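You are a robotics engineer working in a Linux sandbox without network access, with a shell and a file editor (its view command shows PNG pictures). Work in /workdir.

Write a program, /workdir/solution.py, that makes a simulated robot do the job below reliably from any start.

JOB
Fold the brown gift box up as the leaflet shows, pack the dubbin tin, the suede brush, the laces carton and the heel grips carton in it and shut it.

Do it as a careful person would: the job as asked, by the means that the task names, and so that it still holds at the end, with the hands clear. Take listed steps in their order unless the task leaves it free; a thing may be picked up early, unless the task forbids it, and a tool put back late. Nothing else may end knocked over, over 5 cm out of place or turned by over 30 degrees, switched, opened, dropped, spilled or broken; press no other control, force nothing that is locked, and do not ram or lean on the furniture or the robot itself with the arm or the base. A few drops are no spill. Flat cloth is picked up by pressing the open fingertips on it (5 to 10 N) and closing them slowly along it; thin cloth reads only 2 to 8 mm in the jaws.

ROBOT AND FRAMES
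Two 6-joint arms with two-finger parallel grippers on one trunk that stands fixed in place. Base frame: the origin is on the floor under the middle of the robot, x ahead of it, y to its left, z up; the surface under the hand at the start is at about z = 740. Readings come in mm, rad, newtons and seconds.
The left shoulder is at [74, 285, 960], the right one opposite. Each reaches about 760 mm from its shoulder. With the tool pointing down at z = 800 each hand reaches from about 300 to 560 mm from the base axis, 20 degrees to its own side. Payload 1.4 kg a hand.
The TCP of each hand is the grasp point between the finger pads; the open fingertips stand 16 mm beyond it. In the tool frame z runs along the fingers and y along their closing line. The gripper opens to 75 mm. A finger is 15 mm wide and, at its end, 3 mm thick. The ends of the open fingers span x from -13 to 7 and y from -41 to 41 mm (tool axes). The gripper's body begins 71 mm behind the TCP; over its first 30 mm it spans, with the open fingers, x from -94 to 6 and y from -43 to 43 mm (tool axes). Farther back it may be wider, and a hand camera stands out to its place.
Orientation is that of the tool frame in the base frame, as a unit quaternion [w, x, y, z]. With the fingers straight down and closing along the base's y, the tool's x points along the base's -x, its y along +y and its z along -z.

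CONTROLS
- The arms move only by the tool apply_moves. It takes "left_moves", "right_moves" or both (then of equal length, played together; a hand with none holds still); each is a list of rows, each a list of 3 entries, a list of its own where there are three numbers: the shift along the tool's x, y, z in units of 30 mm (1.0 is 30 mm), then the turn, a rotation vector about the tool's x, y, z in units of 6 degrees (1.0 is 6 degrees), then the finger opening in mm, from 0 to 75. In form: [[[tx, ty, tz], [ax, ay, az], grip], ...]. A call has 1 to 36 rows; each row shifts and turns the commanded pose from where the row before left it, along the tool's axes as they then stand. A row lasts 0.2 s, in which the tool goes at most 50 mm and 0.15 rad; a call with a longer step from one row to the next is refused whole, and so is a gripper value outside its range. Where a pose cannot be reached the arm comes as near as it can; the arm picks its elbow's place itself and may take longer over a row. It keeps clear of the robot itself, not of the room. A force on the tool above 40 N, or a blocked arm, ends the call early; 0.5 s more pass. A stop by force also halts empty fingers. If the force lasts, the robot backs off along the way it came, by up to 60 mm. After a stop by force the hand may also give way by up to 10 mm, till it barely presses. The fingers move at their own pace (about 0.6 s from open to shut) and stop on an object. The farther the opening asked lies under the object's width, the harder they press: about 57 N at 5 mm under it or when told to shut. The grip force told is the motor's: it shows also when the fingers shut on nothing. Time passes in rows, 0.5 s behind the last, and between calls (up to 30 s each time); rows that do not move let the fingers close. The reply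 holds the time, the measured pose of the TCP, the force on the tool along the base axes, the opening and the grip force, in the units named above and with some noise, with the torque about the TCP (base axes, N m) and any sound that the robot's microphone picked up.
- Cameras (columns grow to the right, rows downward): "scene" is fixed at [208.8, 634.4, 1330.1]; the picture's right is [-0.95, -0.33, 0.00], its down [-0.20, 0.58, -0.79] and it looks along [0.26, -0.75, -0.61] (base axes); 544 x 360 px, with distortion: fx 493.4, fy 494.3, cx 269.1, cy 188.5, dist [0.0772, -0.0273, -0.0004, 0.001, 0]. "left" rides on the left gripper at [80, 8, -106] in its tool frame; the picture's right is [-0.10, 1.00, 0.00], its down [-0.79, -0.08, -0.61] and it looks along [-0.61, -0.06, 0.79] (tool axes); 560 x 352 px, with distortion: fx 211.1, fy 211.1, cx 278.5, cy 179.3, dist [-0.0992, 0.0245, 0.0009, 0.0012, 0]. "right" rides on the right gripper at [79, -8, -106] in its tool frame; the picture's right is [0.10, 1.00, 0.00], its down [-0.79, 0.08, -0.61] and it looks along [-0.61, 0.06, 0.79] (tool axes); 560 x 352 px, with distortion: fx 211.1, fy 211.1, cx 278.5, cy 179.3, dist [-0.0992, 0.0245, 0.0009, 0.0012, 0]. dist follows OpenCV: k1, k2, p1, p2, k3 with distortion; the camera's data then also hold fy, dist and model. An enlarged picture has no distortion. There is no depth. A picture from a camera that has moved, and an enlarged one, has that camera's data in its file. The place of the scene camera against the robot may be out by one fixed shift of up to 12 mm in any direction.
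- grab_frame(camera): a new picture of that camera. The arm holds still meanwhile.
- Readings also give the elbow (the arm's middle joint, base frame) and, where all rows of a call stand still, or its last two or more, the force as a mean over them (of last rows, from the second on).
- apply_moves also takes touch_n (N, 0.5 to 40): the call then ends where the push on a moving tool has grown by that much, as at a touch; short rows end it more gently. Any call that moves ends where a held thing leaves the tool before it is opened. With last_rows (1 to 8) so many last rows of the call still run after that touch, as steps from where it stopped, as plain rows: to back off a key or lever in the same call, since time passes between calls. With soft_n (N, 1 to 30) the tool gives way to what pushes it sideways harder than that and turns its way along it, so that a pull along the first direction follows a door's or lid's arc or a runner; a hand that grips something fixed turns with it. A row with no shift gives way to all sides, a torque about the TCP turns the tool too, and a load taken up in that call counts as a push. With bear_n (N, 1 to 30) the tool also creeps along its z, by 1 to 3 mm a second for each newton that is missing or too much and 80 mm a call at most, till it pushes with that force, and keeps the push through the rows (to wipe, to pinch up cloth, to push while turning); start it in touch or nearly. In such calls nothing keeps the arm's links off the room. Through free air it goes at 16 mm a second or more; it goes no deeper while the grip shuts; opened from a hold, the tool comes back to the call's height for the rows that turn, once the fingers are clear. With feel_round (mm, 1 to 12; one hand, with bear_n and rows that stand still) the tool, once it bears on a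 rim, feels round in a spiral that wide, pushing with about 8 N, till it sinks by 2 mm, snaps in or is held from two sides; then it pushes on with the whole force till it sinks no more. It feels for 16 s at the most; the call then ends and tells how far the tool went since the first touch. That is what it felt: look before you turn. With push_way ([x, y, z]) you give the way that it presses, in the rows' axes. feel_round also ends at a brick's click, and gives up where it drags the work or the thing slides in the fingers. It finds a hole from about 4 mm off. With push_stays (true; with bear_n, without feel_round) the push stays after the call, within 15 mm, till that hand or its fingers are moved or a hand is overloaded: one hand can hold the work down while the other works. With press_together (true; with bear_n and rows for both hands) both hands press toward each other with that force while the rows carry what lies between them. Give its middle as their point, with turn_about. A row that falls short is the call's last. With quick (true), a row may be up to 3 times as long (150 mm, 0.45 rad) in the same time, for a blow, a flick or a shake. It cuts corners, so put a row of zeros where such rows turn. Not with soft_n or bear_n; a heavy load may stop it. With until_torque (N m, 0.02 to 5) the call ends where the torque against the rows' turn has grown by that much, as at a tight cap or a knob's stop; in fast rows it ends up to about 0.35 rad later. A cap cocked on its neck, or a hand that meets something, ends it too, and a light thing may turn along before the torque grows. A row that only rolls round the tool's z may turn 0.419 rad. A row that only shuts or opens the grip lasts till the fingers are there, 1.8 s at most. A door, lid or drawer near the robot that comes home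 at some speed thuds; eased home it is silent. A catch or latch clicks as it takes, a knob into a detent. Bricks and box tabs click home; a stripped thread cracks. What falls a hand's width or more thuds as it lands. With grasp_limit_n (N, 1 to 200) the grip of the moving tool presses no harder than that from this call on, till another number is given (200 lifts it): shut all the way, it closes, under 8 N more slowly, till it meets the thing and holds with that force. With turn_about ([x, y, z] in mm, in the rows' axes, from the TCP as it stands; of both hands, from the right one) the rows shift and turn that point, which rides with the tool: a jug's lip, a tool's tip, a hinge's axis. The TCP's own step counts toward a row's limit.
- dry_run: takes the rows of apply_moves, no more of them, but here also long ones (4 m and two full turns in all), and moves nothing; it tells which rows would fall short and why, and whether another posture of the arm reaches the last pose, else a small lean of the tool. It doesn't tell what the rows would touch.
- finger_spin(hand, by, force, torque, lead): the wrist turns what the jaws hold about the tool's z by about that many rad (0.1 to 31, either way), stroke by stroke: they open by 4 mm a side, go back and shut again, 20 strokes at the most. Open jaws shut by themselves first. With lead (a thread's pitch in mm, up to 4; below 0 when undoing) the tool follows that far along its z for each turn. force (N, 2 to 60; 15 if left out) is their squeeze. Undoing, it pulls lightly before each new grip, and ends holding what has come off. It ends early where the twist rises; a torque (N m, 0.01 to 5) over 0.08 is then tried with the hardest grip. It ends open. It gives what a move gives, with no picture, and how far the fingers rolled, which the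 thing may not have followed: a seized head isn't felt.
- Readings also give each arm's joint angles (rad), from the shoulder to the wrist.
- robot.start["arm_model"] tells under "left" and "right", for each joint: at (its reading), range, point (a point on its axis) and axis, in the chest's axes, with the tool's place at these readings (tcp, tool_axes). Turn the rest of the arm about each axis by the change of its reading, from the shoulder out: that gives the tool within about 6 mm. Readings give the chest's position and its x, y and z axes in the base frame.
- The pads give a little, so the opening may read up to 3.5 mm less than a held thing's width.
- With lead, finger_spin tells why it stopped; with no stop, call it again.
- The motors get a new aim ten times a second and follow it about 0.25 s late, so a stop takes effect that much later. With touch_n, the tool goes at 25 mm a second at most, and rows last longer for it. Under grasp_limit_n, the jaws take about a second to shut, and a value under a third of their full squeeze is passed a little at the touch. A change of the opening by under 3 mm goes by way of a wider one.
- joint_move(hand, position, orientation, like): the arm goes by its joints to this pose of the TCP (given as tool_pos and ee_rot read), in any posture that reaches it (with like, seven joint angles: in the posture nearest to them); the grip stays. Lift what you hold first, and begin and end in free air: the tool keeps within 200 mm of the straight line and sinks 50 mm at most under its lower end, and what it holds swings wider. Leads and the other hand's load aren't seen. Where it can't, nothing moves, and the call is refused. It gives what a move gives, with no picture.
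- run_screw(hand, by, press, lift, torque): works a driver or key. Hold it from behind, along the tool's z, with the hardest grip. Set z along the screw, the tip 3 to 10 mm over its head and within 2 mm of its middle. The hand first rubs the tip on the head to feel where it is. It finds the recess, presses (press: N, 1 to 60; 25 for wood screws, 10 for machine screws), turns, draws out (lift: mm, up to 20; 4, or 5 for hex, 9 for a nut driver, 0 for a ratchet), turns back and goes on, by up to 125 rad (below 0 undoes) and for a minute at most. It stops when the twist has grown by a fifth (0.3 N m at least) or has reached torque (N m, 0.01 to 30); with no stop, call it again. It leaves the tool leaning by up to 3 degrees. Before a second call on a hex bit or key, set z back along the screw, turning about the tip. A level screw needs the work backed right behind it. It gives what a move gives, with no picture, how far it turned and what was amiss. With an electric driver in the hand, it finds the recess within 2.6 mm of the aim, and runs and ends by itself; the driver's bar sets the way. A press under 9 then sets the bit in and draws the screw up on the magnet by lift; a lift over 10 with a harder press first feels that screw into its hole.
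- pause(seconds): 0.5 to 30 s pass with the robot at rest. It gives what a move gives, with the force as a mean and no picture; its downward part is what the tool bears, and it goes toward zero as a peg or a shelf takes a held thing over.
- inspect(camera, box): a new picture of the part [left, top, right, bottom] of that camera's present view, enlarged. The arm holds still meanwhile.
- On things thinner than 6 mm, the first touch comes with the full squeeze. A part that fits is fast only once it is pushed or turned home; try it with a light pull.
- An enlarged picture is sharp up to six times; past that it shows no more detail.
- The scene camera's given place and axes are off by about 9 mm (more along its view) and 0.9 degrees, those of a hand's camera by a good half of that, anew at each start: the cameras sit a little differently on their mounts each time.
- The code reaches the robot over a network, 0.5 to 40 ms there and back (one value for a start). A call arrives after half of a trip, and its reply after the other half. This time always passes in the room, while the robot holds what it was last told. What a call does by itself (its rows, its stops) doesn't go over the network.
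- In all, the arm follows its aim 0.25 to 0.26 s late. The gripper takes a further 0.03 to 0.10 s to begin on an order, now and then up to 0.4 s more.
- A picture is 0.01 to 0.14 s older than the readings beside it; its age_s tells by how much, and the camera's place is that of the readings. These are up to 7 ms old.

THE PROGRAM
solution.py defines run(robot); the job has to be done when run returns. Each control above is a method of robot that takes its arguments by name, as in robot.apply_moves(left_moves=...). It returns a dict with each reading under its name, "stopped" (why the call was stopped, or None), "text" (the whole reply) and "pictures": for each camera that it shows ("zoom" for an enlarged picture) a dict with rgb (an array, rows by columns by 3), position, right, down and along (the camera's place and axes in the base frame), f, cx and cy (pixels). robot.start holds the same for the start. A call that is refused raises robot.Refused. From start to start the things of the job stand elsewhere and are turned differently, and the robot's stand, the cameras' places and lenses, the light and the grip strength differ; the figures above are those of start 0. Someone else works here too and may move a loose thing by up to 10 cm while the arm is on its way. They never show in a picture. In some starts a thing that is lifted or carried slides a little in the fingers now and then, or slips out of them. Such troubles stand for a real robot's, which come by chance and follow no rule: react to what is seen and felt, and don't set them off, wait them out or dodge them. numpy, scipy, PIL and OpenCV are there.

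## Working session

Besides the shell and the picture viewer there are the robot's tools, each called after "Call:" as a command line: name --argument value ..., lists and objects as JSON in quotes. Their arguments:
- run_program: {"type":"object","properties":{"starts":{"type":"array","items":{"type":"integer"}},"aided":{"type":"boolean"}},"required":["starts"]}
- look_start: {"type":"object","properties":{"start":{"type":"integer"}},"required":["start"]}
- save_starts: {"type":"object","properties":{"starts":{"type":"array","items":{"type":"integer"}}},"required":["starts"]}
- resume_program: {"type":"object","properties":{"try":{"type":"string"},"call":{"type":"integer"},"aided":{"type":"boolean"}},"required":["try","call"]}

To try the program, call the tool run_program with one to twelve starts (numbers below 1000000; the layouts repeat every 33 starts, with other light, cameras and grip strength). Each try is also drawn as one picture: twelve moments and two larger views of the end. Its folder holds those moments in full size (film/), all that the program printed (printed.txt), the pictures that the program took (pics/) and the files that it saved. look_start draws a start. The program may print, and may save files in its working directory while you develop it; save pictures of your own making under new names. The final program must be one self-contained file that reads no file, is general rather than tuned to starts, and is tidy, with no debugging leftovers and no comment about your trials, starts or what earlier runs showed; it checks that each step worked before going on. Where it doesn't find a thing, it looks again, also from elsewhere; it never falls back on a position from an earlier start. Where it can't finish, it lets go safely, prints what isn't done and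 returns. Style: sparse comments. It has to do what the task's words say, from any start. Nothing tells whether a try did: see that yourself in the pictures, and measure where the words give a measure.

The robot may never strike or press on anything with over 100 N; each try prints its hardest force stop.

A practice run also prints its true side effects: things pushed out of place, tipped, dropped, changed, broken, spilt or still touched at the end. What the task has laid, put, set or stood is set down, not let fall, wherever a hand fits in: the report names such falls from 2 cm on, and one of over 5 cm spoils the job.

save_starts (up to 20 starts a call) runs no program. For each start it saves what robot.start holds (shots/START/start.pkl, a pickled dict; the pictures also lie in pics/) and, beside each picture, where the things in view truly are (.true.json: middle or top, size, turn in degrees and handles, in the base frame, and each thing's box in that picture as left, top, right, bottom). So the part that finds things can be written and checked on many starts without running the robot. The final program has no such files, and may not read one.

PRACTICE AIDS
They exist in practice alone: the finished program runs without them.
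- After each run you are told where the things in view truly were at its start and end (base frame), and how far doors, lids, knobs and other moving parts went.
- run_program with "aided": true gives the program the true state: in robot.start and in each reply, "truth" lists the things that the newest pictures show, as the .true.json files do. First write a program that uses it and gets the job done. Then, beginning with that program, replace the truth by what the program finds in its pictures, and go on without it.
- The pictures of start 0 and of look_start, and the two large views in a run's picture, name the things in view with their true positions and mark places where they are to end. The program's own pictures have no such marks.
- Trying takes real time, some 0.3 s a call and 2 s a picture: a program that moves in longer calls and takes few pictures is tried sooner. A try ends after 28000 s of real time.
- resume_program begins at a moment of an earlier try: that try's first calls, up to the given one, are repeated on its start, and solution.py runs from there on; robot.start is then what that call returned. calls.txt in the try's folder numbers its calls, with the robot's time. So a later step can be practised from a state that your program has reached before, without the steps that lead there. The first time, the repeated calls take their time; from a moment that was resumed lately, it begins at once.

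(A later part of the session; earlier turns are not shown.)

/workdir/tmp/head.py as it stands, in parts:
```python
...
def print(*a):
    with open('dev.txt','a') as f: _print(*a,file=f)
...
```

View /workdir/tmp/m.png

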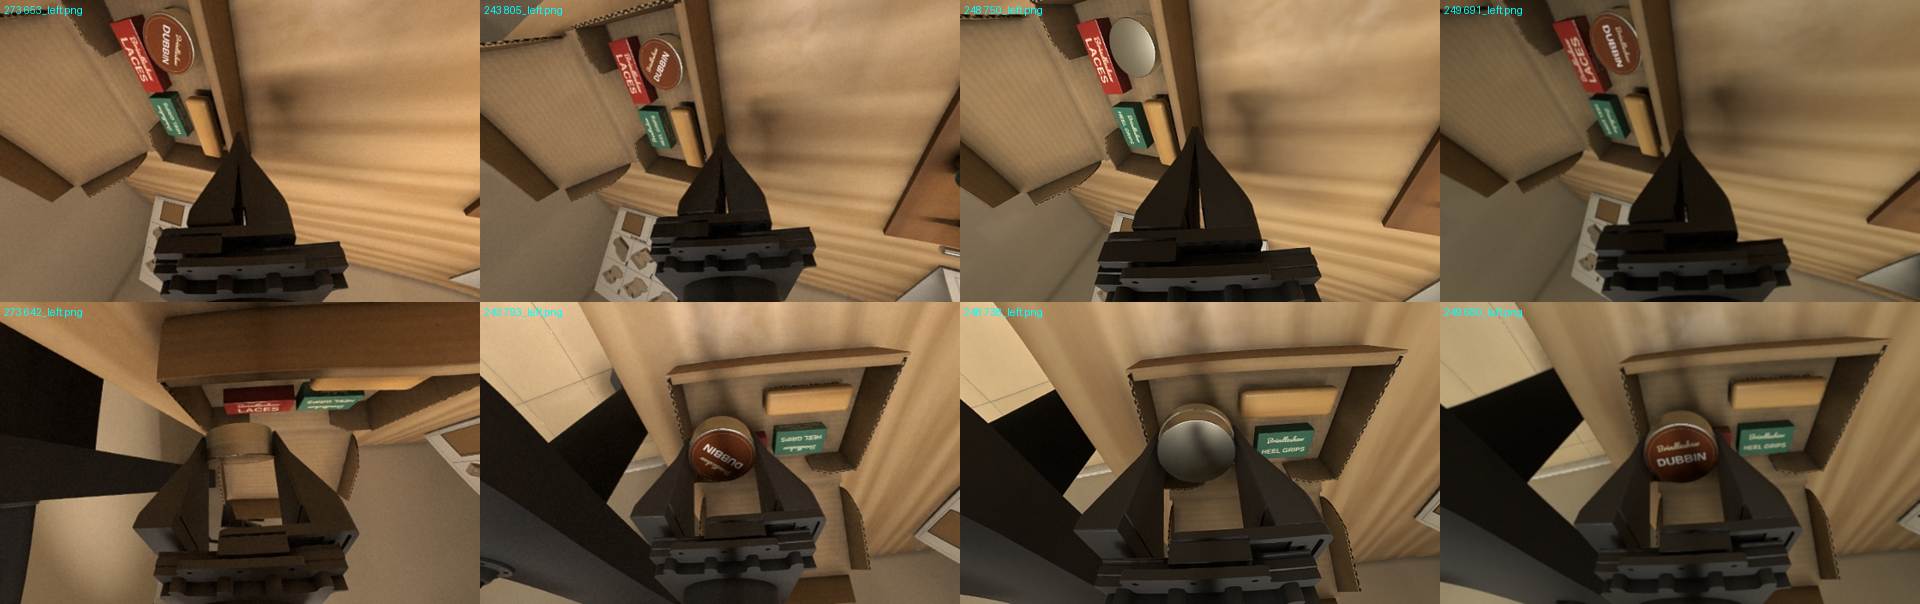

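```bash
cd /workdir && cmp solution.py final_v13.py && echo same && python3 -c "import ast;ast.parse(open('solution.py').read());print('parses')"
```

```text
same
parses
```

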